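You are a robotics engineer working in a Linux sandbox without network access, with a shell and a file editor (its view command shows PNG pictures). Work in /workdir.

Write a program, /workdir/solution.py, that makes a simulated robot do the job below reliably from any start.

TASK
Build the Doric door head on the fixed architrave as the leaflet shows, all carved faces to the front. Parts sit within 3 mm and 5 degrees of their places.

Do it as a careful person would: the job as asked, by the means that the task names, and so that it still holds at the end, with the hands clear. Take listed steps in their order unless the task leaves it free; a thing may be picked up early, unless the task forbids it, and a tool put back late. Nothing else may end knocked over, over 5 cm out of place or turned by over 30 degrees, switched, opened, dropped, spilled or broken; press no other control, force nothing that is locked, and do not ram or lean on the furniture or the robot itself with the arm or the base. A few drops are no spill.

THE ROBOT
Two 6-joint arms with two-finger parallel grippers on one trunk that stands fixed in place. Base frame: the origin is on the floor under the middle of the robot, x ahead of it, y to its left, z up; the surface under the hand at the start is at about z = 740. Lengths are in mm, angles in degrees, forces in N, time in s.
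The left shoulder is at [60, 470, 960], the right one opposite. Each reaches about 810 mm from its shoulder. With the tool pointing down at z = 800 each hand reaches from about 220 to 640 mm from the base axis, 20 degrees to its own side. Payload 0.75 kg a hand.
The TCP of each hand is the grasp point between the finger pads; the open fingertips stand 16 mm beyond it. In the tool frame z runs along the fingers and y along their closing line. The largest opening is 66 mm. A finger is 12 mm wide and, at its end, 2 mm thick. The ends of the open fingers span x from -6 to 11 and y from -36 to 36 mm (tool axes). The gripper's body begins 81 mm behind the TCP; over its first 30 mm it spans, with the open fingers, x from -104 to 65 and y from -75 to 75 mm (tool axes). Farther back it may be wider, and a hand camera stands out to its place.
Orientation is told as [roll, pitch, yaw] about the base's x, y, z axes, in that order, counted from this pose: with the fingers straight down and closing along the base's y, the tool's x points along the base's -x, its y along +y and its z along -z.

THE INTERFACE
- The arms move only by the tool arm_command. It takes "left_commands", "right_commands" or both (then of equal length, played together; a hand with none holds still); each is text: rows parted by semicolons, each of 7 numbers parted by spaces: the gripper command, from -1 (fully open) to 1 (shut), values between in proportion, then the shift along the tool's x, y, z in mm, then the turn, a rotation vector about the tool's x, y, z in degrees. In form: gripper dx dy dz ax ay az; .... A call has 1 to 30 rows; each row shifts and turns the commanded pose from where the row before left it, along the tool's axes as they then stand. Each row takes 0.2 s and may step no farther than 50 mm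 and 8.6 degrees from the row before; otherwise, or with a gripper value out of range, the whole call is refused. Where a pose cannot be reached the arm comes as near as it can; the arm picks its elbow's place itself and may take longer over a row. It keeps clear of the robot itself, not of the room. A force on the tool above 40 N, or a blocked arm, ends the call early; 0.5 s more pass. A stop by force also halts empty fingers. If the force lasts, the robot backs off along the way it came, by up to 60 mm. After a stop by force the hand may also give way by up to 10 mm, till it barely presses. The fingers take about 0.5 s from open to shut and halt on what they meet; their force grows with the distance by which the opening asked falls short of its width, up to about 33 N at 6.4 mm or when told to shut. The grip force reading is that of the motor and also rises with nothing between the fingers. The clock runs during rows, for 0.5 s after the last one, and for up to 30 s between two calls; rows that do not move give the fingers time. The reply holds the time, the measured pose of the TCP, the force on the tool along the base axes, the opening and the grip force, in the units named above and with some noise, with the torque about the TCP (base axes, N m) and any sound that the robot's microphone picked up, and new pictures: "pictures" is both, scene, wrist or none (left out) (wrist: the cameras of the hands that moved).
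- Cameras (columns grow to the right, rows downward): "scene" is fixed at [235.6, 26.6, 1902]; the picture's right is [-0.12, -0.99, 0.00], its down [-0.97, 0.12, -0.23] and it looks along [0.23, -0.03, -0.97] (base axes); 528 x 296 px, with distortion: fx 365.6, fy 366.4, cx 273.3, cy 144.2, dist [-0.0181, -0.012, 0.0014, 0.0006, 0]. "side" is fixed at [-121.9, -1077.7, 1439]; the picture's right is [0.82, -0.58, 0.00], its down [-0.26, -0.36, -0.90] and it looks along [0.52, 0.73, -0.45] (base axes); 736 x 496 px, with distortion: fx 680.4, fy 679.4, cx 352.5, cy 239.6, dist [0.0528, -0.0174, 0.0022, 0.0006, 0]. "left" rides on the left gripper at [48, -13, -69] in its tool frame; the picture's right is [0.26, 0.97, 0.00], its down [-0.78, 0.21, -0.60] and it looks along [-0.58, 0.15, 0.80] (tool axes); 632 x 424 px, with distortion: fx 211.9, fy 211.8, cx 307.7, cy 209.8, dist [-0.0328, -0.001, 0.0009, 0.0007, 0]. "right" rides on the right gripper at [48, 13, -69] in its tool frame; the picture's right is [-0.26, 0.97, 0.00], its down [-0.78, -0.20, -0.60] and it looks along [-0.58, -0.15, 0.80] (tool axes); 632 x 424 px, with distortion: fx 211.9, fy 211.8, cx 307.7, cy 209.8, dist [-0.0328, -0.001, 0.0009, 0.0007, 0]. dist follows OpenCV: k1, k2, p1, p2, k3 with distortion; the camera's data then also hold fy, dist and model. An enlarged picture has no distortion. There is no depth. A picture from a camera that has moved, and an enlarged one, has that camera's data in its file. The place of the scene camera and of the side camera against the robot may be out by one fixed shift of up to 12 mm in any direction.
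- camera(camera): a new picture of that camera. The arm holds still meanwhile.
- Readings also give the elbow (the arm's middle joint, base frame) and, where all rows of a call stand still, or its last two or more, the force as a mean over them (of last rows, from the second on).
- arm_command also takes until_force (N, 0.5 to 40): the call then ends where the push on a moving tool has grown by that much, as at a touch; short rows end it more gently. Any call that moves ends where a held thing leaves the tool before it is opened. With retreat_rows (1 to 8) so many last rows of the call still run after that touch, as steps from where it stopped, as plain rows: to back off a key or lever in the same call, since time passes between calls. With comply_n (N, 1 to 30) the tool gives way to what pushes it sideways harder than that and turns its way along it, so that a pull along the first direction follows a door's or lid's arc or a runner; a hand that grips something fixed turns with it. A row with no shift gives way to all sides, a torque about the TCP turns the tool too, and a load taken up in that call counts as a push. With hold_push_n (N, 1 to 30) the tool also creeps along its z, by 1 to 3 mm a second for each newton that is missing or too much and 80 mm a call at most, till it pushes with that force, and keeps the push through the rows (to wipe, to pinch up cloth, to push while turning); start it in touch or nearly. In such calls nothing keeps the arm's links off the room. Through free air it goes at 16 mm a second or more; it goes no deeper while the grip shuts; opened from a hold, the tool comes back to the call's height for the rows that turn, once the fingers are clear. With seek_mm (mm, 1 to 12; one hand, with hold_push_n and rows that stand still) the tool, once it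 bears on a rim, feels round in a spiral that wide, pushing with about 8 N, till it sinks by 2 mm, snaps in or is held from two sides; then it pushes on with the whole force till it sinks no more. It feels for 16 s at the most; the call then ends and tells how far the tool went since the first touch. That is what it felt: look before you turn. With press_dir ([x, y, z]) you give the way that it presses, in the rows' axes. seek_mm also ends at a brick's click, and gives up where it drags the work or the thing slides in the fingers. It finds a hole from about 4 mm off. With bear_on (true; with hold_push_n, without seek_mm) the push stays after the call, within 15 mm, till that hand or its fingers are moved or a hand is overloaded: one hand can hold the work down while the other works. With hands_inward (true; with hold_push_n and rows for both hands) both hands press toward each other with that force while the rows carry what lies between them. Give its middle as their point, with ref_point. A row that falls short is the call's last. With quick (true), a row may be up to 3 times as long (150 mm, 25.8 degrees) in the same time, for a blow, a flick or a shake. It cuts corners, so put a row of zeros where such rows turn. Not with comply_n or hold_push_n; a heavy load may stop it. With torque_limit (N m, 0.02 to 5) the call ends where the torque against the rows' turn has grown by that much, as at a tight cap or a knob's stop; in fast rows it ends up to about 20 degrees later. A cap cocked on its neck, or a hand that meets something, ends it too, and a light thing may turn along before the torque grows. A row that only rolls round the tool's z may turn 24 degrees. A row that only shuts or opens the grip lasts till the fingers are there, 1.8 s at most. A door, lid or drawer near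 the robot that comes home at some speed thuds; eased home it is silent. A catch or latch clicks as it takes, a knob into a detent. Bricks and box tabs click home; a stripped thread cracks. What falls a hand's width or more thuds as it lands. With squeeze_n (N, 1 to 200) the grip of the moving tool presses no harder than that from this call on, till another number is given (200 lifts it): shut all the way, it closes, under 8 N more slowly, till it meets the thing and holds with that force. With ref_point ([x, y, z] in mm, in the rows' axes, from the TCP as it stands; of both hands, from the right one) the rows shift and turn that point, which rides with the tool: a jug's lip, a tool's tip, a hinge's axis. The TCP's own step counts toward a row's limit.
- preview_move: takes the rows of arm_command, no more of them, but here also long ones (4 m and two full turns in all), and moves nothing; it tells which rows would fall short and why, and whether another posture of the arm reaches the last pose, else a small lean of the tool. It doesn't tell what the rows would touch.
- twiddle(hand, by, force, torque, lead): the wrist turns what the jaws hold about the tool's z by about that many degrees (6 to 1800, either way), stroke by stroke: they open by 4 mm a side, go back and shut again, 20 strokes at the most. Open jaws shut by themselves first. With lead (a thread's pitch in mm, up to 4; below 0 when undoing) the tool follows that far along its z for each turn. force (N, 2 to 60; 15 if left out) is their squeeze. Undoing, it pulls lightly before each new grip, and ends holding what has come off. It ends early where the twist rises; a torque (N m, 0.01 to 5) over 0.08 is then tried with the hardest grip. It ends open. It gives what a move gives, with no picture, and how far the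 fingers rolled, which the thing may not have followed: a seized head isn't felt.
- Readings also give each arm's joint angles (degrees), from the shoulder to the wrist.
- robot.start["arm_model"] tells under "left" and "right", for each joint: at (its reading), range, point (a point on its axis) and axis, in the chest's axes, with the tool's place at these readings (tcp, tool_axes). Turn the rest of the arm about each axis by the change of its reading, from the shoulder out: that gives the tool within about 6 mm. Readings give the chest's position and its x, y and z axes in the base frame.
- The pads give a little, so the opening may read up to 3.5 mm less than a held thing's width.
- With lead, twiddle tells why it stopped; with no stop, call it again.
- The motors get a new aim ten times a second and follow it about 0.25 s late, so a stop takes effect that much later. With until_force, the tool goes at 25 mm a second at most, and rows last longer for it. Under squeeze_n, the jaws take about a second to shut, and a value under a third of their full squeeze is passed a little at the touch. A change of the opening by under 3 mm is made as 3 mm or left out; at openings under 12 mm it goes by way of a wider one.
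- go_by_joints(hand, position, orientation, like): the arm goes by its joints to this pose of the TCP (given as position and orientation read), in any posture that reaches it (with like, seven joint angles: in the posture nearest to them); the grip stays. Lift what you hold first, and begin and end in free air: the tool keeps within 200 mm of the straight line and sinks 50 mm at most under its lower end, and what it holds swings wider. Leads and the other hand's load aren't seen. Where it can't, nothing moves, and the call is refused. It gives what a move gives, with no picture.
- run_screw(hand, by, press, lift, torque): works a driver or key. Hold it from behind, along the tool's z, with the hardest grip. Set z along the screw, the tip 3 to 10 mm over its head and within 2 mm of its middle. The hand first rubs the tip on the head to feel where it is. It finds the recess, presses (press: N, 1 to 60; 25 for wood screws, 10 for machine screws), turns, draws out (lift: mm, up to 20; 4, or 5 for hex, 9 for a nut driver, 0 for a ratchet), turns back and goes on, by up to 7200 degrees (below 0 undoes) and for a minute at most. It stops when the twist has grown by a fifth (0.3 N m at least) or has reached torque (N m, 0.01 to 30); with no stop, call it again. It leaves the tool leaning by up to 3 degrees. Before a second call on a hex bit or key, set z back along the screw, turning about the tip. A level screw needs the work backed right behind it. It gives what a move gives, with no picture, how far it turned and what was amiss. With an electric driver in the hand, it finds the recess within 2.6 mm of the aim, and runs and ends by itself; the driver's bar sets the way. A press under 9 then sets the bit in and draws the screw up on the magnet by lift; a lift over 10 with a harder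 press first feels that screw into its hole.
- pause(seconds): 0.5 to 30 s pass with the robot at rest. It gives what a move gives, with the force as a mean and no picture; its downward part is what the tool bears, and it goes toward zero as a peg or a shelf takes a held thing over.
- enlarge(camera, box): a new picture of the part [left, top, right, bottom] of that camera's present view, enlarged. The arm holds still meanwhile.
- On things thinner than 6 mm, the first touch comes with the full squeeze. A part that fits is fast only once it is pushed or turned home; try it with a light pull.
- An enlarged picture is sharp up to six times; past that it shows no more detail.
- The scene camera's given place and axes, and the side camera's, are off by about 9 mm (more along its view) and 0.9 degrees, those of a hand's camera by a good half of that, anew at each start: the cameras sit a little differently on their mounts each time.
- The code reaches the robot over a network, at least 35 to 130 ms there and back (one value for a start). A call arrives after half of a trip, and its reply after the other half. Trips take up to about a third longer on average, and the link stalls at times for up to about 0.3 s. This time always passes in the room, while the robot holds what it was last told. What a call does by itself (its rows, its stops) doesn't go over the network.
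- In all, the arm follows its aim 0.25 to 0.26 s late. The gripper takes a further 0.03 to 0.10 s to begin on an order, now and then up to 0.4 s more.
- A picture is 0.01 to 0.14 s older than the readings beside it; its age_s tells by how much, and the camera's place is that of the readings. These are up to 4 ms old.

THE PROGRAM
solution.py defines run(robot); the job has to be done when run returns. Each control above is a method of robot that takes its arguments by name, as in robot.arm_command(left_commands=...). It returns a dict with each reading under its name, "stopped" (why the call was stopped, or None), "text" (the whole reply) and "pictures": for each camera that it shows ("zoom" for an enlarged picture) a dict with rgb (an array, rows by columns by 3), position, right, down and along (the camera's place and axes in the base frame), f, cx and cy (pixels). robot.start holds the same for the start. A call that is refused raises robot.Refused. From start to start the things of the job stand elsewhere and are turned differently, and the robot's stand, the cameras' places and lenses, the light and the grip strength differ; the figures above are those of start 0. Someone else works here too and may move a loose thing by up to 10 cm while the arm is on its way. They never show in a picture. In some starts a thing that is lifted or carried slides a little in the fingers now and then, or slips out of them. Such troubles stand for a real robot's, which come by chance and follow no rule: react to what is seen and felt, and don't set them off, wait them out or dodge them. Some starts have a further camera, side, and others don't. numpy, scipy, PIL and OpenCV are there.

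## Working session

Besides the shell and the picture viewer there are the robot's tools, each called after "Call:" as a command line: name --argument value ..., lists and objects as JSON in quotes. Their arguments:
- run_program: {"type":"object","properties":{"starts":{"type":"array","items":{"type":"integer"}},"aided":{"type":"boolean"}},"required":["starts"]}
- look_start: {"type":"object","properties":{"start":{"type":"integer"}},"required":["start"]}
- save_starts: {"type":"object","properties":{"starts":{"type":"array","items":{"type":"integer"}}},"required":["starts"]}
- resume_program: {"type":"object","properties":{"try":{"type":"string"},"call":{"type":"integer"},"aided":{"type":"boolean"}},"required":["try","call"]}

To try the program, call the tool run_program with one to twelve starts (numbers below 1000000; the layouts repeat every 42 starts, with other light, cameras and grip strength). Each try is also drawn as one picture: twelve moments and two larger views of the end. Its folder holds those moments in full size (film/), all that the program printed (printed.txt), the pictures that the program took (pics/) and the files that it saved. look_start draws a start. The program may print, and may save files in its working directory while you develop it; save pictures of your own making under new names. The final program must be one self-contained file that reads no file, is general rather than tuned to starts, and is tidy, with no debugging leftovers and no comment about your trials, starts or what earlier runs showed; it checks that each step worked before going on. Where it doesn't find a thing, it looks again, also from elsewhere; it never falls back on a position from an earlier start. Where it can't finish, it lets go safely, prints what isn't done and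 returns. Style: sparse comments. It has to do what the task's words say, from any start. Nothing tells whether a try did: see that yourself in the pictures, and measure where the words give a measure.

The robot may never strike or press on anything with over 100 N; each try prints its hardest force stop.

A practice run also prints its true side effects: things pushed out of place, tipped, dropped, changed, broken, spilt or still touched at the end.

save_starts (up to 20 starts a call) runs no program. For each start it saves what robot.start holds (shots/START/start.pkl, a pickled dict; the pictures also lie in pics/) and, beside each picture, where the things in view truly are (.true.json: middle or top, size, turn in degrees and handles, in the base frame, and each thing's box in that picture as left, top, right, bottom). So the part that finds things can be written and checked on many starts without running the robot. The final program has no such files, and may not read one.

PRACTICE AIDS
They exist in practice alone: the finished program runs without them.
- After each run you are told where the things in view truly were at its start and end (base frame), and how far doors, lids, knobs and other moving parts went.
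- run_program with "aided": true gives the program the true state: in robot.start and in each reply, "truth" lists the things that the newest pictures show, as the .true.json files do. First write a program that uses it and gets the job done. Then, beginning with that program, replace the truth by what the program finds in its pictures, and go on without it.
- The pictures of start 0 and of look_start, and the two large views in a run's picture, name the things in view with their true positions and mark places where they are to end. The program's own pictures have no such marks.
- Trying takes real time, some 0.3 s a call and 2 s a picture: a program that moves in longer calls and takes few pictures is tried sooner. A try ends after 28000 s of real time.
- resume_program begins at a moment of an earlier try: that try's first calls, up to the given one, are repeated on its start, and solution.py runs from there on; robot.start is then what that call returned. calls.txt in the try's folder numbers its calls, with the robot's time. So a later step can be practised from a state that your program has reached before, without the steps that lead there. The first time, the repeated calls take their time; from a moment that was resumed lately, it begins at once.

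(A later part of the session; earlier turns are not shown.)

```bash
cd /workdir; cat src/overhead.py; cat src/planning.py
```

```text
from arms import *


# ---------------------------------------------------------------- the view from above

FAR_X, LEFT_Y, DEPTH = 1040, 700, 900


def overhead(robot, fix):
    """Enlarged scene pictures, stitched into a view straight down with one pixel to the millimetre."""
    data = robot.camera(camera='scene')['pictures']['scene']
    wide = Picture(data)
    C = fix @ wide.given
    x, y, height = C[:3, 3] - TABLE_Z * UP
    axes = np.array([[0, -1, 0], [-1, 0, 0], [0, 0, -1.0]])
    K = np.array([[height, 0, LEFT_Y - y], [0, height, FAR_X - x], [0, 0, 1]])
    spots = np.array(list(product(range(200, 961, 20), range(-580, 581, 20), (TABLE_Z, TABLE_Z + 80))))
    uv = wide.project(apply(inv(C), spots))
    uv = uv[wide.inside(uv, 0)]
    tile, first = wide.size / 4, uv.min(0)
    views = [data]
    for cell in np.unique((uv - first) // (0.93 * tile), axis=0):
        corner = np.clip(first + 0.93 * tile * cell - 2, 0, wide.size - tile).astype(int)
        views.append(robot.enlarge(camera='scene', box=[*corner.tolist(), *(corner + tile).astype(int).tolist()])['pictures']['zoom'])
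    rgb = np.zeros((DEPTH, 2 * LEFT_Y, 3), np.uint8)
    for v in views:
        k = np.array([[v['f'], 0, v['cx']], [0, v.get('fy', v['f']), v['cy']], [0, 0, 1]])
        warp = K @ axes @ (fix @ camera_pose(v))[:3, :3] @ np.linalg.inv(k)
        layer = cv2.warpPerspective(v['rgb'], warp, rgb.shape[1::-1], flags=cv2.INTER_CUBIC, borderMode=cv2.BORDER_REPLICATE)
        covers = cv2.warpPerspective(v['rgb'][..., 0] | 1, warp, rgb.shape[1::-1], flags=cv2.INTER_NEAREST) > 0
        gain = np.median((rgb[covers][::50] + 1.0) / (layer[covers][::50] + 1.0), 0) if v is not data and covers.any() else 0.8
        rgb[covers] = np.clip(layer[covers] * gain, 1, 255)
    return Picture(dict(rgb=rgb, f=height, cx=K[0, 2], cy=K[1, 2], position=C[:3, 3], right=axes[0], down=axes[1], along=axes[2]))


RESTS = [np.eye(3), rx(90), rx(-90), rx(180), ry(90), ry(-90)]
TINTS = dict(leaflet=(0.06, 0.9), architrave=(0.08, 0.36), corona=(0.08, 0.3), band=(0.08, 0.3), crown=(0.3, 0.9),
             triglyph=(0.28, 0.9), panel=(0.07, 0.29), dentil=(0.24, 0.62))
LYING = spread((15, 15, 0.2), (0.2, 0.2, 15))


def laid(shape, R, spot):
    """The pose of a part turned by R that rests with its middle over a spot."""
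    p = spot - R @ shape.middle
    p[2] = spot[2] - (shape.corners @ R[2]).min()
    return pose(R, p)


class TopView:
    """Finds parts in the view from above by their tint and outline; it works at half size."""

    def __init__(self, pic, C):
        self.pic, self.C = pic, C
        self.red = cv2.resize(pic.red - np.median(pic.red[150:750, 200:1200]), None, fx=0.5, fy=0.5, interpolation=cv2.INTER_AREA)
        green = ((np.abs(self.red) < 0.055) & (pic.rgb[::2, ::2, 1] > 0)).astype('u1')
        _, labels, stats, _ = cv2.connectedComponentsWithStats(cv2.morphologyEx(green, cv2.MORPH_OPEN, np.ones((9, 9))))
        table = cv2.minAreaRect(hull2(np.argwhere(labels == 1 + stats[1:, 4].argmax())[:, ::-1]))
        self.spare = cv2.fillConvexPoly(np.zeros(green.shape, 'f4'), hull2(cv2.boxPoints(table)), 1)
        self.known = []

    def silhouette(self, body):
        uv = [(self.pic.project(apply(inv(self.C) @ body.T, piece)) - 0.5) / 2 for piece in body.shape.pieces]
        corner = np.floor(np.vstack(uv).min(0)).astype(int) - 3
        mask = np.zeros((np.ceil(np.vstack(uv).max(0)).astype(int) + 4 - corner)[::-1], 'u1')
        for points in uv:
            cv2.fillConvexPoly(mask, hull2(8 * (points - corner)), 1, shift=3)
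        return mask, corner

    def claim(self, body):
        mask, corner = self.silhouette(body)
        self.spare *= 1 - cv2.warpAffine(cv2.dilate(mask, np.ones((3, 3))), np.c_[np.eye(2), corner], self.spare.shape[::-1])
        self.known.append(body)

    def tint(self, kind):
        lo, hi = TINTS[kind]
        return np.clip(np.minimum(self.red - lo, hi - self.red) / 0.03, -1, 1) * self.spare

    def slide(self, body, tint, reach):
        """The best place for a body within `reach` pixels, and how well its silhouette suits there."""
        mask, corner = self.silhouette(body)
        ring = cv2.dilate(mask, np.ones((5, 5))) - mask
        pattern, r = (mask / mask.sum() - 0.6 * ring / ring.sum()).astype('f4'), int(reach / 2)
        window = cv2.warpAffine(tint, np.c_[np.eye(2), r - corner], (mask.shape[1] + 2 * r, mask.shape[0] + 2 * r))
        _, score, _, (u, v) = cv2.minMaxLoc(cv2.matchTemplate(window, pattern, cv2.TM_CCORR))
        middle = body.middle
        spot = self.spot(self.pic.project(apply(inv(self.C), middle[None]))[0] + 2 * vec(u - r, v - r), middle[2])
        return score / 1.6, body.moved(at(*(spot - middle)) @ body.T)

    def spot(self, uv, z):
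        ray = self.C[:3, :3] @ self.pic.rays(uv)[0]
        return self.C[:3, 3] + ray * (z - self.C[2, 3]) / ray[2]

    def blobs(self, tint, area):
        """The patches of a tint that cover more than so many pixels, each with a pixel deep inside it."""
        _, labels, stats, _ = cv2.connectedComponentsWithStats(cv2.morphologyEx((tint > 0).astype('u1'), cv2.MORPH_OPEN, np.ones((4, 4))))
        for i in np.argsort(-stats[1:, 4]) + 1:
            if 4 * stats[i, 4] > area:
                depth = cv2.distanceTransform((labels == i).astype('u1'), cv2.DIST_L2, 3)
                core = np.argwhere(depth > 0.75 * depth.max())
                yield tuple(stats[i]), 2.0 * core[norm(core - core.mean(0)).argmin(), ::-1]

    def refine(self, body, tint):
        if body.kind == 'leaflet':
            return self.slide(body, tint, 6)
        fit = Fit([self.pic], self.C, None, [body], {body: (body.T, LYING)}, self.known, (4, 3, 2, 1.2, 0.8, 0.8), 200)
        body = body.moved(fit.T[body])
        return max(self.slide(body, tint, 3)[0], 0) * fit.score, body

    def explain(self, kind, blob, tint, rests):
        """The pose of that kind of part that suits a blob best."""
        shape = SHAPES[kind]
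        spot, size = np.r_[self.spot(blob, TABLE_Z + shape.middle[2])[:2], TABLE_Z], norm(shape.hi - shape.lo)
        yaws = np.arange(-105, -74, 1.5) if kind in ('leaflet', 'architrave') else np.arange(0, 360, 2.5 if size > 200 else 12)
        tried = [self.slide(Body(kind, laid(shape, rz(yaw) @ R, spot)), tint, min(0.5 * size, 120)) for R in rests for yaw in yaws]
        tried.sort(key=lambda t: -t[0])
        picked = []
        for score, body in tried:
            if score > max(0.2, tried[0][0] - 0.2) and all(apart(body.T, other.T)[1] > 28 for other in picked):
                picked.append(body)
        results = [self.refine(self.slide(body, tint, 10)[1], tint) for body in picked[:4 + 4 * len(rests)]]
        return max(((score * (1 if body.T[2, 2] > 0.9 else 0.9), body) for score, body in results), default=(0, None), key=lambda r: r[0])

    def find(self, kind, count, tumbled=False):
        """Up to `count` parts of a kind among what is not yet claimed."""
        sizes = np.sort(SHAPES[kind].hi - SHAPES[kind].lo)
        rests = RESTS[:1 if not tumbled else 4 if sizes[2] > 200 else 6]
        found, results = [], {}
        while len(found) < count:
            tint = self.tint(kind)
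            blobs = self.blobs(tint, 0.3 * sizes[0] * sizes[2 if sizes[2] > 200 else 1])
            results = {key: results.get(key) or self.explain(kind, blob, tint, rests) for key, blob in blobs}
            score, body = max(results.values(), default=(0, None), key=lambda r: r[0])
            if score < 0.17:
                break
            note('  found', kind, score, body.middle, rotvec(body.T[:3, :3]))  #D
            self.claim(body)
            found.append(body)
            results = {key: r for key, r in results.items() if r[1] is None or norm(r[1].middle - body.middle) > 2 * sizes[2]}
        return found


class CloseView(TopView):
    """The same for a hand's picture, in which a stray part may also be seen against the known ones."""

    def __init__(self, pic, C, known):
        self.pic, self.C = pic, C
        red = cv2.resize(pic.red, None, fx=0.5, fy=0.5, interpolation=cv2.INTER_AREA)
        uv = 2.0 * np.argwhere(np.ones(red.shape))[:, ::-1] + 0.5
        self.stuff = cast(known, C[:3, 3], pic.rays(uv) @ C[:3, :3].T)[1].reshape(red.shape)
        self.red = red - np.median(np.append(red[self.stuff == TABLE], 0))

    def tint(self, kind):
        own, behind = REDNESS[SHAPES[kind].stuff[0]], REDNESS[self.stuff]
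        self.spare = cv2.erode(((self.stuff < PAPER) & (np.abs(own - behind) > 0.15)).astype('f4'), np.ones((3, 3)))
        unlike = np.clip((np.abs(self.red - behind) - np.where(self.stuff == TABLE, 0, 0.14)) / 0.03, -1, 1)
        return np.minimum(super().tint(kind), unlike * self.spare).astype('f4')
from overhead import *


# ---------------------------------------------------------------- room for the hand

def lattice(xs, ys, zs):
    return np.array(list(product(xs, ys, zs)), float)


def finger_points():
    points = []
    for z in (16, 12, 8, 3, -3, -10, -18, -27, -36, -45, -58):
        s = min((16 - z) / 60, 1)
        xs = np.linspace(-4 - 24 * s, 10 + 18 * s, 3 + int(4 * s))
        points += [(x, 0, z) for x in xs] + [(x, 2 + 24 * s, z) for x in xs[::2]]
    return np.array(points)


FINGER, LENS = finger_points(), vec(48, 0, -69)
PALM = np.vstack([lattice(np.linspace(-36, 30, 6), np.linspace(-78, 78, 12), [-69]), lattice([-36, 30], np.linspace(-78, 78, 9), [-102]),
                  lattice([35, 48, 62], [-27, -13, 0, 13, 27], [-68, -80, -93]),
                  lattice(np.linspace(-119, -59, 5), [-24, -8, 8, 24], [-87, -137]), lattice([-119], [-24, 0, 24], [-112]),
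                  *(np.c_[circle(0, 0, 42, 10), np.full(10, z)] for z in (-125, -160, -200, -240))])


def hand_points(opening):
    one = FINGER + (0, opening / 2, 0)
    return np.vstack([one, one * (1, -1, 1), PALM])


class Obstacles:
    """Upright boxes over the footprints of things; all that lies under a top counts as solid."""

    def __init__(self, bodies, fixtures=()):
        rows = []
        for corners in [apply(b.T, piece) for b in bodies for piece in b.shape.pieces] + list(fixtures):
            (x, y), (a, b), turn = cv2.minAreaRect(corners[:, :2].astype('f4'))
            rows.append((x, y, a / 2, b / 2, np.cos(turn * RAD), np.sin(turn * RAD), corners[:, 2].max()))
        self.boxes = np.array(rows, 'f4').reshape(-1, 7)

    def plus(self, bodies):
        more = Obstacles(bodies)
        more.boxes = np.vstack([self.boxes, more.boxes])
        return more

    def landings(self, shape, turns, start, ray):
        """For each turn, the pose in which a part that comes along a ray first bears on something."""
        P = (shape.P[::len(shape.P) // 50] - shape.middle) @ turns.transpose(0, 2, 1)
        way = np.zeros(len(turns))
        for _ in range(16):
            X = P + (start + way[:, None] * ray)[:, None]
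            way += np.maximum(np.minimum(self.clearance(X) + 2, (TABLE_Z - X[..., 2].min(1)) / ray[2]), 0)
        return [pose(R, start + t * ray - R @ shape.middle) for R, t in zip(turns, way)]

    def clearance(self, P, most=30.0):
        """The least distance of each set of points (..., n, 3) from the boxes."""
        flat = P.reshape(-1, 3).astype('f4')
        best = np.full(len(flat), most, 'f4')
        lo, hi = flat.min(0) - most, flat.max(0) + most
        for x, y, a, b, c, s, top in self.boxes:
            wx, wy = abs(c) * a + abs(s) * b, abs(s) * a + abs(c) * b
            if top > lo[2] and x + wx > lo[0] and x - wx < hi[0] and y + wy > lo[1] and y - wy < hi[1]:
                i = np.flatnonzero(flat[:, 2] < top + most)
                dx, dy, dz = flat[i, 0] - x, flat[i, 1] - y, flat[i, 2] - top
                d = np.array([np.abs(c * dx + s * dy) - a, np.abs(c * dy - s * dx) - b, dz])
                best[i] = np.minimum(best[i], np.sqrt((np.maximum(d, 0) ** 2).sum(0)) + np.minimum(d.max(0), 0))
        return best.reshape(P.shape[:-1]).min(-1)


# ---------------------------------------------------------------- grasps

def pinches(axis, width, centres, risk, angles, play=6.0, skews=(0,), backs=(0,)):
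    """Grasps that close along an axis of a part, with the pads at the centres, turned about that axis by the angles.

    With a skew the fingers come askew by so many degrees, and turn the standing part as they shut; `backs` make the grip
    shallower by so many mm.
    """
    e, start = np.eye(3)[axis], -UP if axis < 2 else vec(0, 1, 0)
    rows = []
    for centre, angle, flip, skew, back in product(centres, angles, (1, -1), skews, backs):
        z = rot(angle * e) @ start
        T = pose(np.array([np.cross(flip * e, z), flip * e, z]).T, centre - back * z) @ at(*-PAD)
        rows.append((T, nudge(T, vec(0, 0, 0, 0, 0, skew), vec(*centre)), width, min(width + 2 * play, Arm.OPEN), risk + abs(skew) / 20 + back / 3))
    return rows


class Grasps:
    """Tool poses in a part's frame when holding and when taking it, with width, opening to come with, and risk."""

    def __init__(self, *groups):
        self.T, self.taking, self.width, self.opening, self.risk = (np.array(c, float) for c in zip(*sum(groups, [])))
        self.points = np.array([np.vstack([hand_points(opening), hand_points(width)[:2 * len(FINGER)]])
                                for opening, width in zip(self.opening, self.width)], 'f4')

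    def distrust(self, g):
        P = apply(self.taking, PALM[::25])
        self.risk += 1.5 * np.exp(-(norm(P - P[g]).mean(1) / 30) ** 2)

    def blindness(self, shape):
        """The risk that comes of the camera's standing too steeply over the part to see its foot."""
        eye = apply(self.T, LENS[None])[:, 0]
        beside = np.maximum(eye - shape.hi, shape.lo - eye)[:, :2].max(1)
        return np.maximum(28 - np.arctan2(beside, eye[:, 2]) / RAD, 0) / 3

    def costs(self, arm, body, obstacles, lift=0.0, least=1.1, taking=False):
        """How awkward each grasp is for a part that is also to be held `lift` mm higher."""
        tools = body.T @ (self.taking if taking else self.T)
        q = np.array([arm.joints(raised(tools, h)) for h in (0, lift)])
        usable = arm.chain.allows(q).all(0) & (tools[:, 2, 2] < -0.2)
        if taking and body.T[2, 2] < 0.9:
            usable &= (self.taking == self.T).all((1, 2))
        i = np.flatnonzero(usable)
        P = apply(tools[i].astype('f4'), self.points[i])
        above = P[..., 2].min(1, initial=np.inf) > TABLE_Z + least + 0.7
        i, P, cost = i[above], P[above], np.full(len(tools), np.inf)
        if len(i):
            q, (blades, palm, shut) = q[:, i], np.split(P, [2 * len(FINGER), -2 * len(FINGER)], 1)
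            around = obstacles.plus([body])
            room = np.min([around.clearance(blades, 10), 0.6 * around.clearance(palm, 16), obstacles.clearance(shut, 10) + 1], 0)
            strain = (np.maximum(55 - q[..., 2].min(0), 0) / 12) ** 2 + np.maximum(25 - q[..., 4].min(0), 0) / 6
            strain += np.maximum(np.abs(q[0, :, 5]) - 110, 0) / 60 + np.maximum(np.abs(q[0, :, 3]) - 90, 0) / 30
            cost[i] = np.where(room > least, self.risk[i] + strain + 1.5 * (1 + tools[i, 2, 2]) + 5 / np.maximum(room, 1), np.inf)
        return cost


def held_as(arm):
    return Grasps([(inv(arm.hold), inv(arm.hold), arm.gap, arm.release, 0)])


ROUND, TILTS = np.arange(0, 360, 10), np.arange(-60, 61, 5)
GRASPS = dict(
    triglyph=Grasps(pinches(0, 52, [(0, -7, 53), (0, 7, 53)], 0.3, ROUND), pinches(0, 52, [(0, 0, 33)], 0.6, ROUND),
                    pinches(1, 40, [(0, 0, 53), (0, 0, 33)], 0.3, ROUND), pinches(1, 40, [(-15, 0, 53), (15, 0, 53)], 0.6, TILTS)),
    panel=Grasps(pinches(1, 33, [(0, 0.6, 50)], 0.9, np.arange(-75, 76, 5)),
                 pinches(1, 33, [(x, 0.6, 42) for x in (-8, 0, 8)], 0.4, np.arange(-75, 76, 5)),
                 pinches(1, 33, [(0, 0.6, 32.5)], 0.6, ROUND),
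                 pinches(1, 28.1, [(x, 3.05, 57.5) for x in (-23, 23)], 1.2, np.arange(-75, 76, 5), 8),
                 pinches(1, 33, [(0, 0.6, 42)], 1.0, (-60, -50, -40, -30, 30, 40, 50, 60), 16, (-45, -35, -25, -15, 15, 25, 35, 45)),
                 pinches(0, 61.1, [(0, 15, 32.5), (0, 17.5, 32.5), (0, -14, 32.5), (0, -15.8, 32.5)], 5.0, ROUND)),
    dentil=Grasps(pinches(0, 28, [(0, -13, 15)], 0, np.arange(-60, 66, 5), 5), pinches(0, 28, [(0, -9, 11.5)], 0.7, ROUND, 5, backs=(0, 4)),
                  pinches(1, 27.7, [(0, -4.05, 15), (0, -4.05, 11.5)], 0.7, ROUND, 5, backs=(0, 4)),
                  pinches(2, 23, [(0, -7, 11.5), (0, -3, 11.5)], 0.7, ROUND, 5, backs=(0, 4)),
                  pinches(0, 28, [(0, -9, 14)], 2.5, TILTS[::2], 10, (-30, -15, 15, 30)),
                  pinches(1, 27.7, [(0, -4.05, 14)], 3.0, TILTS[::2], 10, (-30, -15, 15, 30))))


def board_grasps(kind, width, z):
    """For one hand near the middle, and for two at the ends, where the cameras had best look past the ends."""
    half = SHAPES[kind].hi[0]
    GRASPS[kind] = Grasps(*(pinches(1, width, [(x, 0, z)], (x / 20) ** 2, TILTS) for x in range(-45, 46, 15)))
    ends = Grasps(pinches(1, width, [(s * (half - d), 0, z) for s in (-1, 1) for d in (20, 35, 50)], 0, TILTS))
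    ends.risk += np.maximum(half + 50 - np.abs(apply(ends.T, LENS[None])[:, 0, 0]), 0) / 15
    return ends


BOARDS = dict(band=board_grasps('band', 42, 26), corona=board_grasps('corona', 58, 13.5), crown=board_grasps('crown', 57.8, 20))


# ---------------------------------------------------------------- paths

def ease(t):
    t = np.clip(t, 0, 1)
    return t * t * (3 - 2 * t)


def lifted(arm, T, by):
    """The tool so much higher, and drawn in as far as its reach then demands."""
    wrist = T[:3, 3] - T[:3, 2] * Chain.HAND - apply(arm.base(), arm.chain.shoulder)
    out = np.sqrt(max(max(norm(wrist), 585) ** 2 - (wrist[2] + by) ** 2, 1))
    return at(*wrist[:2] * min(out / norm(wrist[:2]) - 1, 0), by) @ T


STEPS = np.linspace(0, 1, 41)
ACROSS, ARCH = ease((STEPS - 0.12) / 0.76), ease(STEPS / 0.3) * ease((1 - STEPS) / 0.3)
HEIGHTS = (0, 15, 30, 50, 75, 100, 130, 165, 200)
BOWS = sorted(product(HEIGHTS, (0, 50, 110)), key=lambda b: b[0] + 1.5 * b[1])


def timed(arms, tools, P, obstacles, margin=1.0):
    """Joint paths through the tool poses, slow at both ends; None unless they are in reach and keep the points P clear."""
    q = np.array([arm.joints(T) for arm, T in zip(arms, tools)])
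    jumps = np.abs(np.diff(q, axis=1)).max((0, 2))
    if jumps.max() > 25 or not arms[0].chain.allows(q[:, 4:-4], 8).all():
        return None
    room = np.minimum(obstacles.clearance(P), P[..., 2].min(1) - TABLE_Z)
    gone = [norm(P - P[i]).mean(1) for i in (0, -1)]
    need = np.minimum(20, np.minimum(room[0] + 0.15 * gone[0], room[-1] + 0.15 * gone[1]) - 2)
    if (room < np.minimum(need, margin * need)).any():
        return None
    # a stretched arm or a board's weight turns speed into readings of force
    top_step = 22 if arms[0].held and arms[0].held.kind in BOARDS else 44
    top_turn = np.clip(0.12 * (q[:, 1:, 2].min(0) - 25), 2.5, 10)
    pace = np.maximum(norm(np.diff(P, axis=0)).max(1) / np.minimum(10 + 0.3 * np.minimum(*gone)[1:], top_step),
                      np.maximum(jumps / 10, np.abs(np.diff(q[..., :3], axis=1)).max((0, 2)) / top_turn))
    clock = np.r_[0, np.cumsum(pace + 1e-6)]
    ticks = np.linspace(0, clock[-1], int(clock[-1]) + 2)[1:]
    return {arm: list(np.array([np.interp(ticks, clock, joint) for joint in path.T]).T) for arm, path in zip(arms, q)}


def route(arm, start, end, obstacles, points, margin=1.0, bows=BOWS):
    """A joint path that bows up and back as little as it needs to keep the points (tool frame) clear; None if there is none."""
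    by_joints = [arm.tool(start + k * (end - start)) for k in ACROSS]
    upright = [pose(blend(by_joints[0], by_joints[-1], k)[:3, :3], T[:3, 3]) for k, T in zip(ACROSS, by_joints)]
    ways = [by_joints] if not arm.held else [upright] if arm.held.kind in BOARDS else [upright, by_joints]
    for (height, back), plain in product(bows, ways):
        tools = np.array([lifted(arm, at(-back * h) @ T, height * h) for T, h in zip(plain, ARCH)])
        paths = timed([arm], [tools], apply(tools, points), obstacles, margin)
        if paths:
            return paths[arm]
    return None


def shared_route(arms, goal, obstacles):
    """The same for a board that both hands hold."""
    body = arms[0].held
    points = np.vstack([body.shape.P[::12]] + [apply(inv(arm.hold), hand_points(arm.gap)) for arm in arms])
    starts = [arm.tool() @ arm.hold for arm in arms]
    lead = np.abs(goal[2, 3] - starts[0][2, 3]) * (ease(STEPS / 0.5) - ACROSS)[::1 if goal[2, 3] > starts[0][2, 3] else -1]
    for margin, height in product((1, 0.5), HEIGHTS):
        poses = [np.array([raised(blend(T, goal, k), h) for k, h in zip(ACROSS, lead + height * ARCH)]) for T in starts]
        paths = timed(arms, [T @ inv(arm.hold) for arm, T in zip(arms, poses)], apply(poses[0], points), obstacles, margin)
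        if paths:
            return paths
    return None
```

```bash
cd /workdir; cat src/world.py
```

```text
from planning import *
from scipy.spatial.transform import Rotation


# ---------------------------------------------------------------- what stands where

COUNTS = dict(triglyph=4, panel=3, band=1, dentil=8, corona=1, crown=1)
ENTRY = dict(triglyph=12.0, panel=FRIEZE_H, band=12.0, dentil=BAND_H - SLOT_Z, corona=9.0, crown=9.0)
STOPS = dict(panel=(0, 10, 20, 28, 36, 44), dentil=(0, 6))
AIM_Y = dict(triglyph=-0.4, panel=-0.4)
DROOP = pose(rx(3.7), (0, 0.5, 0))
HALF_TURN = pose(rz(180))
TURNS = np.array([rz(yaw) @ R for R in RESTS for yaw in range(0, 360, 12)] + list(Rotation.random(2000, 0).as_matrix()))
TWO_FACED = ('triglyph', 'corona', 'crown')


class World(Arms):
    """The poses of all things, kept up to date from the scene camera and the hands' cameras."""

    def __init__(self, robot):
        super().__init__(robot)
        self.fix, self.frame, self.bodies, self.sight = np.eye(4), None, [], None
        self.reseated, self.audited, self.searches = Counter(), set(), 0

    def parts(self, kind):
        return [b for b in self.bodies if b.kind == kind]

    def seated(self, kind, index=0):
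        return next((b for b in self.parts(kind) if b.seat == index), None)

    def seat_pose(self, kind, index=0, ideal=False):
        def under(other, k=0):
            body = None if ideal else self.seated(other, k)
            return body.T if body else self.seat_pose(other, k, True)

        if kind == 'triglyph':
            return self.frame.T @ at(TENONS[index], 0, FRIEZE_Z)
        if kind == 'panel':
            a, b = (apply(inv(self.frame.T) @ under('triglyph', index + k), vec(x, 0, 0)) for k, x in ((0, 22), (1, -22)))
            return self.frame.T @ pose(rz((b - a)[1] / (b - a)[0] / RAD), np.r_[(a + b)[:2] / 2, FRIEZE_Z])
        if kind == 'band':
            return self.frame.T @ at(0, BAND_Y, FRIEZE_Z + FRIEZE_H)
        if kind == 'dentil':
            return under('band') @ at(SLOTS[index], -21.4, SLOT_Z)
        return under('band') @ at(0, CORONA_Y, BAND_H) if kind == 'corona' else under('corona') @ at(0, CROWN_Y, CORONA_H)

    def rest(self, kind, index, ideal=False):
        """The pose of a seated part and its covariance; a dentil hangs forward in its slot."""
        T = self.seat_pose(kind, index, ideal)
        if kind == 'dentil':
            return T @ DROOP, spread((0.3, 0.3, 0.15), (0.3, 0.8, 0.4))
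        return T, spread((0.3, 0.3, 0.15), (0.05, 0.2, 0.08) if kind in BOARDS else 0.3)

    def obstacles(self, arms, without=None):
        fixtures = [apply(self.both[0].base(), box(-200, 188, -700, 700, 0, 836))]
        for arm in self.both:
            (x, y, _), side = arm.chain.shoulder, arm.side
            fixtures.append(apply(arm.base(), box(x - 100, x + 100, y - 100, y + 100, 0, 1020)))
            if arm not in arms:
                fixtures.append(apply(arm.base(), box(x - 100, x + 85, 120 * side, y, 0, 1350)))
        return Obstacles([b for b in self.bodies if b is not without and all(b is not arm.held for arm in arms)], fixtures)

    def first_survey(self):
        pic = overhead(self.robot, self.fix)
        C = pic.given
        for again in (False, True):
            view = TopView(pic, C)
            found = [b for kind in TINTS for b in view.find(kind, COUNTS.get(kind, 1))]
            parts = [b for b in found if b.kind != 'leaflet']
            if len(parts) < 5 or not any(b.kind == 'architrave' for b in parts):
                raise Setback('the architrave and its parts are not to be seen')
            priors = {b: (b.T, spread((80, 80, 0.2), (0.2, 0.2, 80))) for b in parts}
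            fit = Fit([pic], C, (pic.given, spread((6, 6, 16), 0.7)), parts, priors, (), (6, 5, 4, 3, 2, 1.5, 1, 0.8)[4 * again:], 150)
            C = fit.C
            note('scene', offset(C, pic.given, C[:3, 3]), fit.score)  #D
        self.fix, self.bodies = C @ inv(pic.given) @ self.fix, found
        self.frame = self.parts('architrave')[0]
        for b in parts:
            b.T = laid(b.shape, rz(rotvec(fit.T[b][:3, :3])[2]), np.r_[apply(fit.T[b], b.shape.middle)[:2], TABLE_Z])
        for b in parts:
            self.tell_front(b, pic, C)
        keep('survey', pic, C, found)  #D

    def survey(self):
        """Finds the loose parts anew that are no longer where they were."""
        pic = overhead(self.robot, self.fix)
        view = TopView(pic, pic.given)
        for b in self.bodies:
            if b.perched or b.kind not in COUNTS:
                view.claim(b)
        for b in [b for kind in TINTS if kind in COUNTS for b in self.parts(kind) if not b.perched]:
            score, now = view.refine(b, view.tint(b.kind))
            mm, deg = apart(b.T, now.T)
            note('  still', b.kind, score, mm, deg)  #D
            if score > 0.25 and mm < 6 and deg < 10:
                b.T = now.T if mm > 1.5 or deg > 2 else b.T
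                view.claim(b)
            else:
                self.bodies.remove(b)
        for kind in TINTS:
            for b in view.find(kind, COUNTS.get(kind, 1) - len(self.parts(kind)), kind in COUNTS):
                self.bodies.append(b)
                b.doubtful = kind in COUNTS
                self.tell_front(b, pic, pic.given)
        keep('survey', pic, pic.given, self.bodies)  #D

    def tell_front(self, body, pic, C):
        """A carved face is taken to look towards the robot until pictures tell otherwise."""
        if body.kind == 'crown':
            view = TopView(pic, C)
            ways = [view.slide(body.moved(T), view.tint('crown'), 4)[0] for T in (body.T, body.T @ HALF_TURN)]
            body.T, body.facing = body.T @ HALF_TURN if ways[1] > ways[0] else body.T, 400 * abs(ways[1] - ways[0])
            note('   facing crown', ways)  #D
        elif body.kind in TWO_FACED:
            if body.T[:2, 1] @ body.T[:2, 3] < 0:
                body.T = body.T @ HALF_TURN
            body.facing = 4.0
            self.refit(body, [pic], C, [b for b in self.bodies if b is not body], spread((3, 3, 0.1), (0.1, 0.1, 3)))

    def all_in_place(self):
        """Whether the scene camera shows no bare table where a loose part should lie."""
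        pic = Picture(self.robot.camera(camera='scene')['pictures']['scene'])

        def redness(P):
            uv = pic.project(apply(inv(self.fix @ pic.given), P))
            return sample(pic.red, uv[None])[0][pic.inside(uv)]

        table = np.percentile(redness(lattice(range(240, 800, 20), range(-500, 500, 20), [TABLE_Z])), 30)
        for b in self.bodies:
            if b.seat is None and b.kind in COUNTS:
                reach = max(b.shape.hi[0] - 40, 0)
                red = redness(apply(b.T, b.shape.middle + np.outer((-1.15, 0, 1.15), (reach, 0, 0)))) - table
                if (red < 0.06).any():
                    note('MOVED', b.kind, b.middle, 100 * red)  #D
                    return False
        return True

    def refit(self, body, pics, C, others, cov, guesses=(), sigmas=(3, 2, 1.3, 0.8)):
        """Fits one body anew, also turned round if its faces can be mistaken."""
        def fitted(T):
            guess = body.moved(T)
            return Fit(pics, C, None, [guess], {guess: (T, cov)}, others, sigmas)

        fit = max(map(fitted, [body.T, *guesses]), key=lambda f: f.support)
        if body.kind in TWO_FACED and body.facing < 30 and fit.score > 0.15:
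            other = fitted(fit.bodies[0].T @ HALF_TURN)
            body.facing += fit.support - other.support
            note('   facing', body.kind, fit.support, other.support, body.facing)  #D
            if body.facing < 0:
                fit, body.facing = other, -body.facing
        note('  refit', body.kind, fit.score, int(sum(fit.count.values())), offset(fit.bodies[0].T, body.T, body.middle))  #D
        if fit.score > 0.2:
            body.T = fit.bodies[0].T
        return fit

    def look(self, arm, focus=None, skip=None):
        """Corrects the arm's calibration by the things that its camera sees; `focus` points get an enlarged picture."""
        pics = [Picture(self.robot.camera(camera=arm.name)['pictures'][arm.name])]
        wide = pics[0]
        arm.q = arm.chain.joints(wide.given @ inv(arm.lens))
        C, doubt, _ = arm.expect(arm.q)
        if focus is not None:
            uv = np.clip(wide.project(apply(inv(C), focus)), 0, wide.size)
            size = np.round(wide.size * max(((np.ptp(uv, axis=0) + 30) / wide.size).max(), 0.3))
            corner = np.clip(np.round((uv.min(0) + uv.max(0) - size) / 2), 0, wide.size - size)
            if size[0] < 0.8 * wide.size[0]:
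                pics.append(Picture(self.robot.enlarge(camera=arm.name, box=np.r_[corner, corner + size].astype(int).tolist())['pictures']['zoom']))
        if arm.held:
            arm.held.T = arm.tool() @ arm.hold
        marks = [b for b in self.bodies if b.kind != 'leaflet' and b is not skip and all(b is not a.held for a in self.both)]
        others = [b for b in self.bodies if b not in marks] + [f for a in self.both for f in fingers(a.tool(), a.gap)]
        priors = {b: (b.T, spread((0.9, 0.9, 0.1), (0.2, 0.2, 1.0))) if b.seat is None else self.rest(b.kind, b.seat, True)
                  for b in marks if b is not self.frame}
        d = np.sqrt(np.diag(doubt))
        blur = wide.f[0] * np.hypot(d[:3].max() / 250, d[3:].max() * RAD)
        starts = [C]
        if blur > 2.5:
            starts += rough_poses(wide, C, marks, others, 2.2 * blur + 6, d[3:].max() * vec(-1.6, -0.8, 0, 0.8, 1.6), d[:3].max() * vec(-1.2, 0, 1.2))
        sigmas = (5, 4, 3, 2.2, 1.5, 1) if blur > 2.5 else (2.5, 1.6, 1.0, 0.8)
        fit = max((Fit([wide], start, (C, doubt), marks, priors, others, sigmas, 150) for start in starts), key=lambda f: f.support)
        if len(pics) > 1 or blur > 2.5:
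            fit = Fit(pics, fit.C, (C, doubt), marks, priors, others, (2, 1.4, 1.0, 0.8), 300)
        good = fit.score > 0.25 and fit.support > 5
        note('  look', arm.name[0], 'blur', blur, 'score', fit.score, int(sum(fit.count.values())), offset(fit.C, C, C[:3, 3]),  #D
             [b.kind[0] + '%.0f' % (100 * fit.scores[b]) for b in marks if fit.count[b] > 30 and fit.scores[b] < 0.25])  #D
        if good:
            arm.learn(arm.q, fit.C, fit.cov[:6, :6])
            for b in marks:
                if b.seat is not None and fit.count[b] > 100:
                    b.T = fit.T[b]
        self.sight = pics, arm.tool() @ arm.mount()
        keep('look', pics, self.sight[1], self.bodies, arm)  #D
        return good

    def surroundings(self, body):
        return [b for b in self.bodies if b is not body] + [f for a in self.both for f in fingers(a.tool(), a.gap)]

    def likeliest(self, body, guesses, cov, count=10):
        """Those of many rough poses that suit the last look best, each drawn to the edges there."""
        (pic, *_), C = self.sight
        others = [b for b in self.surroundings(body) if b.kind == 'finger' or b.shape.depth(apply(inv(b.T), body.middle)) < 60]

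        def support(T):
            outline = Outline(pic, C, [body.moved(T)], others, 6.0, 100)
            if len(outline.who) < 10:
                return 0
            outline.search(12)
            outline.match(5)
            return (outline.fit - 0.25).sum()

        rough = [body.moved(T) for T in sorted(guesses, key=support)[-2 * count:]]
        fits = [Fit([pic], C, None, [b], {b: (b.T, cov)}, others, (6, 4, 3, 2), 100) for b in rough]
        return [fit.bodies[0].T for fit in sorted(fits, key=lambda f: f.support)[-3:]]

    def inspect(self, body, cov, guesses=()):
        """Fits a body to the pictures of the last look."""
        others, (pics, C) = self.surroundings(body), self.sight
        fit = self.refit(body, pics[:1], C, others, cov, guesses)
        if len(pics) > 1 and fit.score > 0.2:
            fit = self.refit(body, pics, C, others, cov, (), (2, 1.4, 1.0, 0.8))
        keep('inspect', pics, C, [body], others)  #D
        return fit

    def locate(self, kind):
        """A small part of this kind that the last look shows where none is known, however it lies; or None."""
        (pic, *_), C = self.sight
        body, eye = Body(kind), C[:3, 3]
        view, obstacles = CloseView(pic, C, self.surroundings(body)), Obstacles(self.bodies)
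        tint = view.tint(kind)
        for _, blob in list(view.blobs(tint, 0.15 * np.prod(np.sort(body.shape.hi - body.shape.lo)[:2])))[:3]:
            ray = C[:3, :3] @ pic.rays(blob)[0]
            if ray[2] < -0.25:
                poses = obstacles.landings(body.shape, TURNS, eye + 90 * ray, ray)
                tried = sorted((view.slide(body.moved(T), tint, body.shape.hi[2] * 0.7) for T in poses), key=lambda t: -t[0])
                body.T = tried[0][1].T
                guesses = self.likeliest(body, [b.T for _, b in tried[:250]], spread(5, 10), 20)
                score = self.inspect(body, spread(3, 5), guesses).score
                note('  locate', kind, blob, tried[0][0], score, body.middle, body.T[2, :3] * 10)  #D
                if score > 0.33 and view.slide(body, tint, 3)[0] > 0.15:
                    return body
        return None

    def miss(self, body, index, spot=(0, 0, 0)):
        """How far, against what is allowed, the last look shows a spot of a part from its seat; infinite if it isn't seen."""
        (seat, cov), last = self.rest(body.kind, index), body.T
        guesses = [raised(seat, h) for h in np.arange(3, ENTRY[body.kind] + 3, 4)] + [last, raised(last, -4)]
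        body.T = seat
        snug = self.inspect(body, 2 * cov)
        snug_pose, body.T = body.T, seat
        free = self.inspect(body, spread(2, 2), guesses)
        note('  MISS', body.kind, index, snug.score, snug.support, offset(snug_pose, seat, apply(seat, vec(*spot))), free.score, free.support, offset(body.T, seat, apply(seat, vec(*spot))))  #D
        if snug.score > 0.27 and (snug.support > 0.8 * free.support or body.T[2, 3] < seat[2, 3] + 0.5):
            body.T = snug_pose
        elif free.score < 0.25:
            body.T = last
            return np.inf
        e = offset(body.T, seat, apply(seat, vec(*spot)))
        return max(norm(e[:3]) / 2.3, norm(e[3:]) / 4)
```

```bash
cd /workdir; cat src/handling.py
```

```text
from world import *


# ---------------------------------------------------------------- moving, picking and placing

class Hands(World):
    def load_points(self, arm):
        points = hand_points(max(arm.gap, arm.opening))
        if not arm.held:
            return points
        return np.vstack([points, apply(arm.hold, arm.held.shape.P[::len(arm.held.shape.P) // 250])])

    def travel(self, arm, goal, team=()):
        for other in self.both:
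            if other is not arm and other not in team and not other.parked:
                self.park(other)
        self.take_aim(arm)
        obstacles, points, end = self.obstacles([arm, *team]), self.load_points(arm), arm.joints(goal)
        via = np.r_[-40 * arm.side, 5, 90, 0, 70, (arm.q[5] + end[5]) / 2]
        for margin, stations in ((1, [arm.q, end]), (0.7, [arm.q, end]), (0.7, [arm.q, via, end]), (0.35, [arm.q, end]), (0.35, [arm.q, via, end])):
            legs = [route(arm, a, b, obstacles, points, margin) for a, b in zip(stations, stations[1:])]
            if all(legs):
                arm.parked = False
                return self.follow({arm: sum(legs, [])}, 2)
        raise Setback('there is no way for the %s hand' % arm.name)

    def park(self, arm):
        self.travel(arm, arm.tool(vec(-90 * arm.side, -20, 135, 0, 65, 0)), team=self.both)
        arm.parked = True

    def rise(self, arms, by):
        n = int(by / 10) + 1
        self.follow({arm: [arm.joints(lifted(arm, arm.tool(), by * (i + 1) / n)) for i in range(n)] for arm in arms}, 2)

    def withdraw(self, arm):
        arm.bias = np.zeros(6)
        self.grip({arm: max(arm.opening, arm.gap + 8)})
        self.rise([arm], 60)

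    def calibrate(self, arm):
        """Looks at the architrave from the postures that are still the least certain."""
        marks = apply(self.frame.T, self.frame.shape.P[::100])
        lens = Picture(self.robot.start['pictures'][arm.name])
        views = []
        for (x, y), (lean, tilt), roll in product(((440, 230), (520, 150), (400, 80), (470, 330)),
                                                  ((0, 5), (0, 40), (-45, 35), (45, 35)), range(0, 360, 40)):
            heading = np.arctan2(y * arm.side - arm.chain.shoulder[1], x - arm.chain.shoulder[0]) / RAD
            T = pose(rz(heading + lean) @ ry(-tilt) @ rz(roll - lean) @ DOWN, (x, y * arm.side, 915))
            q, Q = arm.joints(T), apply(inv(T @ arm.lens), marks)
            in_view = (lens.inside(lens.project(Q), 40) & (Q[:, 2] > 50)).mean()
            if arm.chain.allows(q, -12) and apply(T, PALM)[:, 2].min() > 880 and in_view > 0.45:
                views.append(q)
        good = 0
        for _ in range(12):
            doubts = [np.linalg.slogdet(arm.expect(q)[1])[1] for q in views]
            q = views.pop(int(np.argmax(doubts) if good else np.argmin([norm(v[3:] - (0, 70, 0)) for v in views])))
            self.travel(arm, arm.tool(q))
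            good += self.look(arm)
            if good == 6:
                arm.calibrated = True
                note('calib', arm.x[:18])  #D
                return
        raise Setback('the %s hand cannot find its bearings' % arm.name)

    def views(self, arm, spot, slant):
        """Tool poses from which the hand's camera sees a spot over the fingers, those first that dip by about the slant."""
        obstacles, views = self.obstacles([arm]), []
        for heading, dip, distance in product(range(-100, 101, 20), (5, 15, 25, 35, 50, 70), (170, 230)):
            R = rz(heading) @ ry(dip - 78) @ DOWN
            T = pose(R, spot - distance * (rz(heading) @ ry(dip))[:, 0] - R @ arm.lens[:3, 3])
            P = apply(T, hand_points(arm.OPEN))
            if arm.chain.allows(arm.joints(T), -8) and min(obstacles.clearance(P), P[:, 2].min() - TABLE_Z) > 25:
                views.append((abs(heading) / 2 + abs(dip - slant) + distance / 6, T))
        return [T for _, T in sorted(views, key=lambda v: v[0])]

    def watch(self, arm, spot, rank=0):
        views = self.views(arm, spot, 0)
        if not views:
            raise Setback('the %s hand has no view' % arm.name)
        self.travel(arm, views[7 * rank % len(views)])

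    def lose(self, body, why):
        self.bodies.remove(body)
        raise Setback(why % body.kind)

    def overlap(self, body, tool):
        """How far the fingers reach below the top of a body."""
        near = apply(body.T, body.shape.P[::7])
        near = near[norm(near - tool[:3, 3]) < 70]
        return near[:, 2].max(initial=TABLE_Z) - apply(tool, FINGER)[:, 2].min()

    def pick(self, body, grasps, chosen):
        """Takes a part by a grasp for each hand; False if a close look shows it turned otherwise than planned for."""
        arms, goals, planned = list(chosen), {}, body.T
        note('PICK', body.kind, body.middle, [(a.name[0], g, grasps.width[g], apply(grasps.T[g], PAD), (body.T @ grasps.taking[g])[:3, 2]) for a, g in chosen.items()])  #D
        flat = np.abs(body.T[2, :3]).max() > 0.999 and not body.perched
        for arm, g in chosen.items():
            goal = body.T @ grasps.taking[g]
            arm.opening = grasps.opening[g]
            self.travel(arm, lifted(arm, goal, max(self.overlap(body, goal) + 20, 40)), team=list(goals))
            self.look(arm, skip=body)
            if self.inspect(body, spread((4, 4, 0.5), (0.4, 0.4, 4)) if flat else spread(4, 6)).score < 0.27:
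                self.lose(body, 'the %s is not where it was')
            if apart(planned, body.T)[1] > 12:
                return False
            goals[arm] = body.T @ grasps.taking[g]
        play = min(grasps.opening[g] - grasps.width[g] for g in chosen.values()) / 2
        slack = (2, min(0.35 * play, 1.5), 1.8)
        if play < 4.5:
            above = {arm: raised(T, self.overlap(body, T) + 5) for arm, T in goals.items()}
            self.glide(above)
            self.settle(above, (3, slack[1], 3), 1.0)
        self.glide(goals, 8)
        if self.settle(goals, slack, 1.2, tries=3) > 3:
            raise Setback('the hand does not get to the %s' % body.kind)
        tools = {arm: arm.tool() for arm in arms}
        self.grip({arm: 0 for arm in arms})
        note('  gaps', [a.gap for a in arms])  #D
        if any(not -5 < arm.gap - grasps.width[g] < 4 for arm, g in chosen.items()):
            self.grip({arm: grasps.opening[g] for arm, g in chosen.items()})
            raise Setback('the %s was missed' % body.kind)
        for arm, g in chosen.items():
            miss = inv(tools[arm]) @ goals[arm]
            arm.held, arm.release = body, grasps.opening[g]
            arm.hold = pose(ry(rotvec(miss[:3, :3])[1]), miss[:3, 3] * (1, 0, 1)) @ inv(grasps.T[g])
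        body.seat = None
        self.lift_clear(arms)
        return True

    def lift_clear(self, arms):
        body, obstacles = arms[0].held, self.obstacles(arms)
        P = apply(body.T, body.shape.P[::9])
        self.rise(arms, next((h for h in range(30, 90, 10) if obstacles.clearance(P + (h - 8) * UP) > 4), 90))

    def check_hold(self, arm, focus=None):
        """Looks, and measures anew how the part sits in the fingers; False if that stays in doubt."""
        self.look(arm, focus)
        body, R = arm.held, np.kron(np.eye(2), arm.tool()[:3, :3])
        held, pad = body.T, apply(arm.tool(), PAD)
        lever = np.eye(6)
        lever[:3, 3:] = np.cross(np.eye(3), body.middle - pad).T * RAD
        cov = lever @ R @ spread((2.5, 0.6, 2.5), (1.5, 4, 1.5)) @ R.T @ lever.T
        fit = self.inspect(body, cov)
        if fit.score < 0.42:
            near, body.T = body.T, held
            down = unit(-arm.tool()[2, :3] * (1, 0, 1))
            slides = [nudge(held, R @ np.r_[ry(90) @ down * across + down * along, 0, turn, 0], pad) for along, across, turn in
                      product(range(-5, min(int(body.shape.hi[2] / 2), 30) + 1, 5), range(-10, 11, 5), range(-36, 37, 9))]
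            slid = self.inspect(body, cov, self.likeliest(body, slides, 3 * cov))
            if slid.score < max(fit.score, 0.3) or slid.support < 1.4 * fit.support:
                body.T = near
                if fit.score < 0.23:
                    return False
        arm.hold = inv(arm.tool()) @ body.T
        # a dentil shows too little of itself to be steered after a long slide
        mm, deg = apart(held, body.T)
        return body.kind != 'dentil' or (mm < 6 and deg < 10)

    def check_holds(self, arms, focus=None):
        for arm in arms:
            if not self.check_hold(arm, focus and focus[arm]):
                raise Setback('the %s does not sit well in the hand' % arm.held.kind)
        along = (inv(arms[0].tool() @ arms[0].hold) @ arms[-1].tool() @ arms[-1].hold)[0, 3] / 2
        for arm, shift in zip(arms, (along, -along)):
            arm.hold = arm.hold @ at(shift)

    def draw_in(self, arm):
        """Brings a small part low over the table to the near side of the work."""
        far = arm.held.middle[0] - self.frame.middle[0] + 70
        if far > 30 and arm.held.kind not in BOARDS and arm.held.middle[2] < TABLE_Z + 100:
            for aside in (0, 50, 100):
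                end = arm.joints(at(-far, aside * arm.side) @ arm.tool())
                path = arm.chain.allows(end) and route(arm, arm.q, end, self.obstacles([arm]), self.load_points(arm), 1, BOWS[:3])
                if path:
                    return self.follow({arm: path})

    def carry(self, arms, T):
        if len(arms) == 1:
            self.draw_in(arms[0])
            return self.travel(arms[0], lifted(arms[0], T @ inv(arms[0].hold), 4))
        paths = shared_route(arms, raised(T, 4), self.obstacles(arms))
        if not paths:
            raise Setback('there is no way for the %s' % arms[0].held.kind)
        self.follow(paths, 2)

    def let_go(self, arms):
        body = arms[0].held
        for arm in arms:
            arm.held, arm.bias, arm.heading = None, np.zeros(6), np.zeros(6)
        self.send({arm: [arm.q + arm.sag(arm.q)] for arm in arms}, 0)
        self.grip({arm: arm.release for arm in arms})
        self.rise(arms, max(max(self.overlap(body, arm.tool()) for arm in arms), 0) + 14)

    def put_down(self, arms, T):
        body = arms[0].held
        note('PUT', body.kind, T[:3, 3], rotvec(T[:3, :3]))  #D
        self.carry(arms, raised(T, 22))
        for arm in arms:
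            self.check_hold(arm)
        tips = min(apply(T @ inv(arm.hold), hand_points(arm.gap))[:, 2].min() for arm in arms)
        for height, step in ((6, 12), (-3, 3)):
            self.glide({arm: raised(T, height + max(TABLE_Z + 2 - tips, 0)) @ inv(arm.hold) for arm in arms}, step)
        T = laid(body.shape, T[:3, :3], np.r_[body.middle[:2], TABLE_Z])
        self.let_go(arms)
        body.T = T
        self.look(arms[0], skip=body)
        if self.inspect(body, spread((4, 4, 0.5), (0.4, 0.4, 4))).score < 0.27:
            self.lose(body, 'the %s did not stay where it was put')

    def insert(self, arms, index):
        """Lowers the held part into its seat as far as the fingers have room, and lets go."""
        body = arms[0].held
        entry = ENTRY[body.kind]
        # each hand steers the point of the underside that is nearest to it
        spots = {arm: vec(np.clip(apply(inv(arm.hold), PAD)[0], -160, 160) * (len(arms) > 1), 0, 0) for arm in arms}

        def goals(height):
            return {arm: self.seat_pose(body.kind, index) @ at(0, AIM_Y.get(body.kind, 0), height) @ inv(arm.hold) for arm in arms}

        def points():
            return {arm: apply(arm.hold, spots[arm]) for arm in arms}

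        def errors():
            return {arm: offset(T, arm.tool(), apply(arm.tool(), points()[arm])) for arm, T in goals(0).items()}

        def measure():
            over = raised(self.seat_pose(body.kind, index), entry - 12)
            feet = {arm: body.shape.P[(body.shape.P[:, 2] < 23) & (np.abs(body.shape.P[:, 0] - spots[arm][0]) < 70)] for arm in arms}
            self.check_holds(arms, {arm: np.vstack([apply(arm.tool() @ arm.hold, P), apply(over, P)]) for arm, P in feet.items()})

        def feel():
            """Presses lightly and steers while the part bears on the rim."""
            for push in (None, 1, 1, 1.5, 1.5, 1.5, 0):
                paths = {}
                for arm, e in errors().items():
                    note('   feel', arm.name[0], e + (0, 0, entry, 0, 0, 0))  #D
                    if -e[2] > entry - 2.5:
                        e[:3] = *(e[:2] * (1 if push is None else 1.5)), e[2] + entry - 4 if push is None else -push
                        change = arm.correction(e, apply(arm.tool(), points()[arm]), np.diag(1 / vec(0.2, 0.2, 0.6, 0.5, 0.5, 0.5)))
                        paths[arm] = [arm.q + change / 2, arm.q + change]
                if not paths or push == 0:
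                    return not paths
                self.follow(paths)

        def rub(radius):
            ring = [at(*(rz(45 * k)[:2, 0] * radius * min(k, 16 - k, 3) / 3), -1) for k in range(1, 17)]
            self.follow({arm: [arm.joints(D @ arm.tool()) for D in ring] for arm in arms}, learn=0)
            note('   rub', [e + (0, 0, entry, 0, 0, 0) for e in errors().values()])  #D
            return all(-e[2] < entry - 2.5 for e in errors().values())

        def is_in():
            measure()
            note('   in', [e + (0, 0, entry, 0, 0, 0) for e in errors().values()])  #D
            reach = 33 * RAD * (body.kind == 'panel')
            return all(norm(e[:2]) < 4 and reach * abs(e[3]) - e[2] < entry - 1 and norm(e[3:]) < 5 for e in errors().values())

        def lowest():
            seat, obstacles = self.seat_pose(body.kind, index), self.obstacles(arms)
            for stop, least in product(STOPS.get(body.kind, (0,)), (1.1 if body.kind == 'panel' else -0.5,)):
                if all(np.isfinite(held_as(arm).costs(arm, body.moved(raised(seat, stop + 3 * (stop == 0))), obstacles, least=least)[0]) for arm in arms):
                    return stop
            raise Setback('the %s cannot be seated as it is held' % body.kind)

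        def lower(stop):
            """False if the part goes astray on the way, or nothing bears it where its seat should."""
            if entry - stop > 30:
                self.glide(goals(entry - 12), 4, learn=0)
                if not is_in():
                    return False
            for extra in (3, 6, 10, 14):
                self.glide(goals(stop - extra + 3 * (stop > 0)), 5, learn=0)
                note('   down', list(errors().values()))  #D
                if all(-e[2] < stop + (3 if stop else 1.2) for e in errors().values()):
                    break
                if extra > 3:
                    rub(1.5)
            return is_in() and all(e[2] < 4.5 for e in errors().values())

        measure()
        for attempt in range(5):
            stop = lowest()
            note('INSERT', body.kind, index, stop)  #D
            self.glide(goals(entry + 5), 6)
            free = np.isfinite(self.settle(goals(entry + 5), (1, 1, 3), 1.0, np.eye(3), points(), 2))
            measure()
            free = free and np.isfinite(self.settle(goals(entry + 4), (0.5, 0.5, 2.5), 0.7, np.eye(3), points(), 3))
            if free and (feel() or rub(2 + 0.5 * attempt)) and is_in() and lower(stop):
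                break
            for arm in arms:
                arm.bias = np.zeros(6)
            self.rise(arms, max(entry + 7 + e[2] for e in errors().values()) if free else 12)
            measure()
        else:
            raise Setback('the %s does not go in' % body.kind)
        self.let_go(arms)
        misses = []
        for arm in arms:
            self.look(arm, skip=body)
            misses.append(self.miss(body, index, spots[arm]))
        if max(misses) > 1:
            self.confirm(body, index, spots)
        body.seat = index

    def confirm(self, body, index, spots):
        """Looks from the front whether a part sits in its seat; if it doesn't, it counts as loose."""
        body.seat = None
        for rank in range(2):
            misses = []
            for arm, spot in spots.items():
                target = apply(self.seat_pose(body.kind, index), spot + body.shape.middle)
                self.watch(arm, target, rank)
                self.look(arm, target + lattice((0,), (-60, 60), (-50, 70)), body)
                misses.append(self.miss(body, index, spot))
            if max(misses) < 1 + 0.12 * self.reseated[body.kind, index]:
                body.seat = index
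                return
        if np.isinf(min(misses)):
            self.lose(body, 'the %s is not seen in its seat')
        self.reseated[body.kind, index] = min(self.reseated[body.kind, index] + 1, 2)
        raise Setback('the %s is not seated' % body.kind)
```

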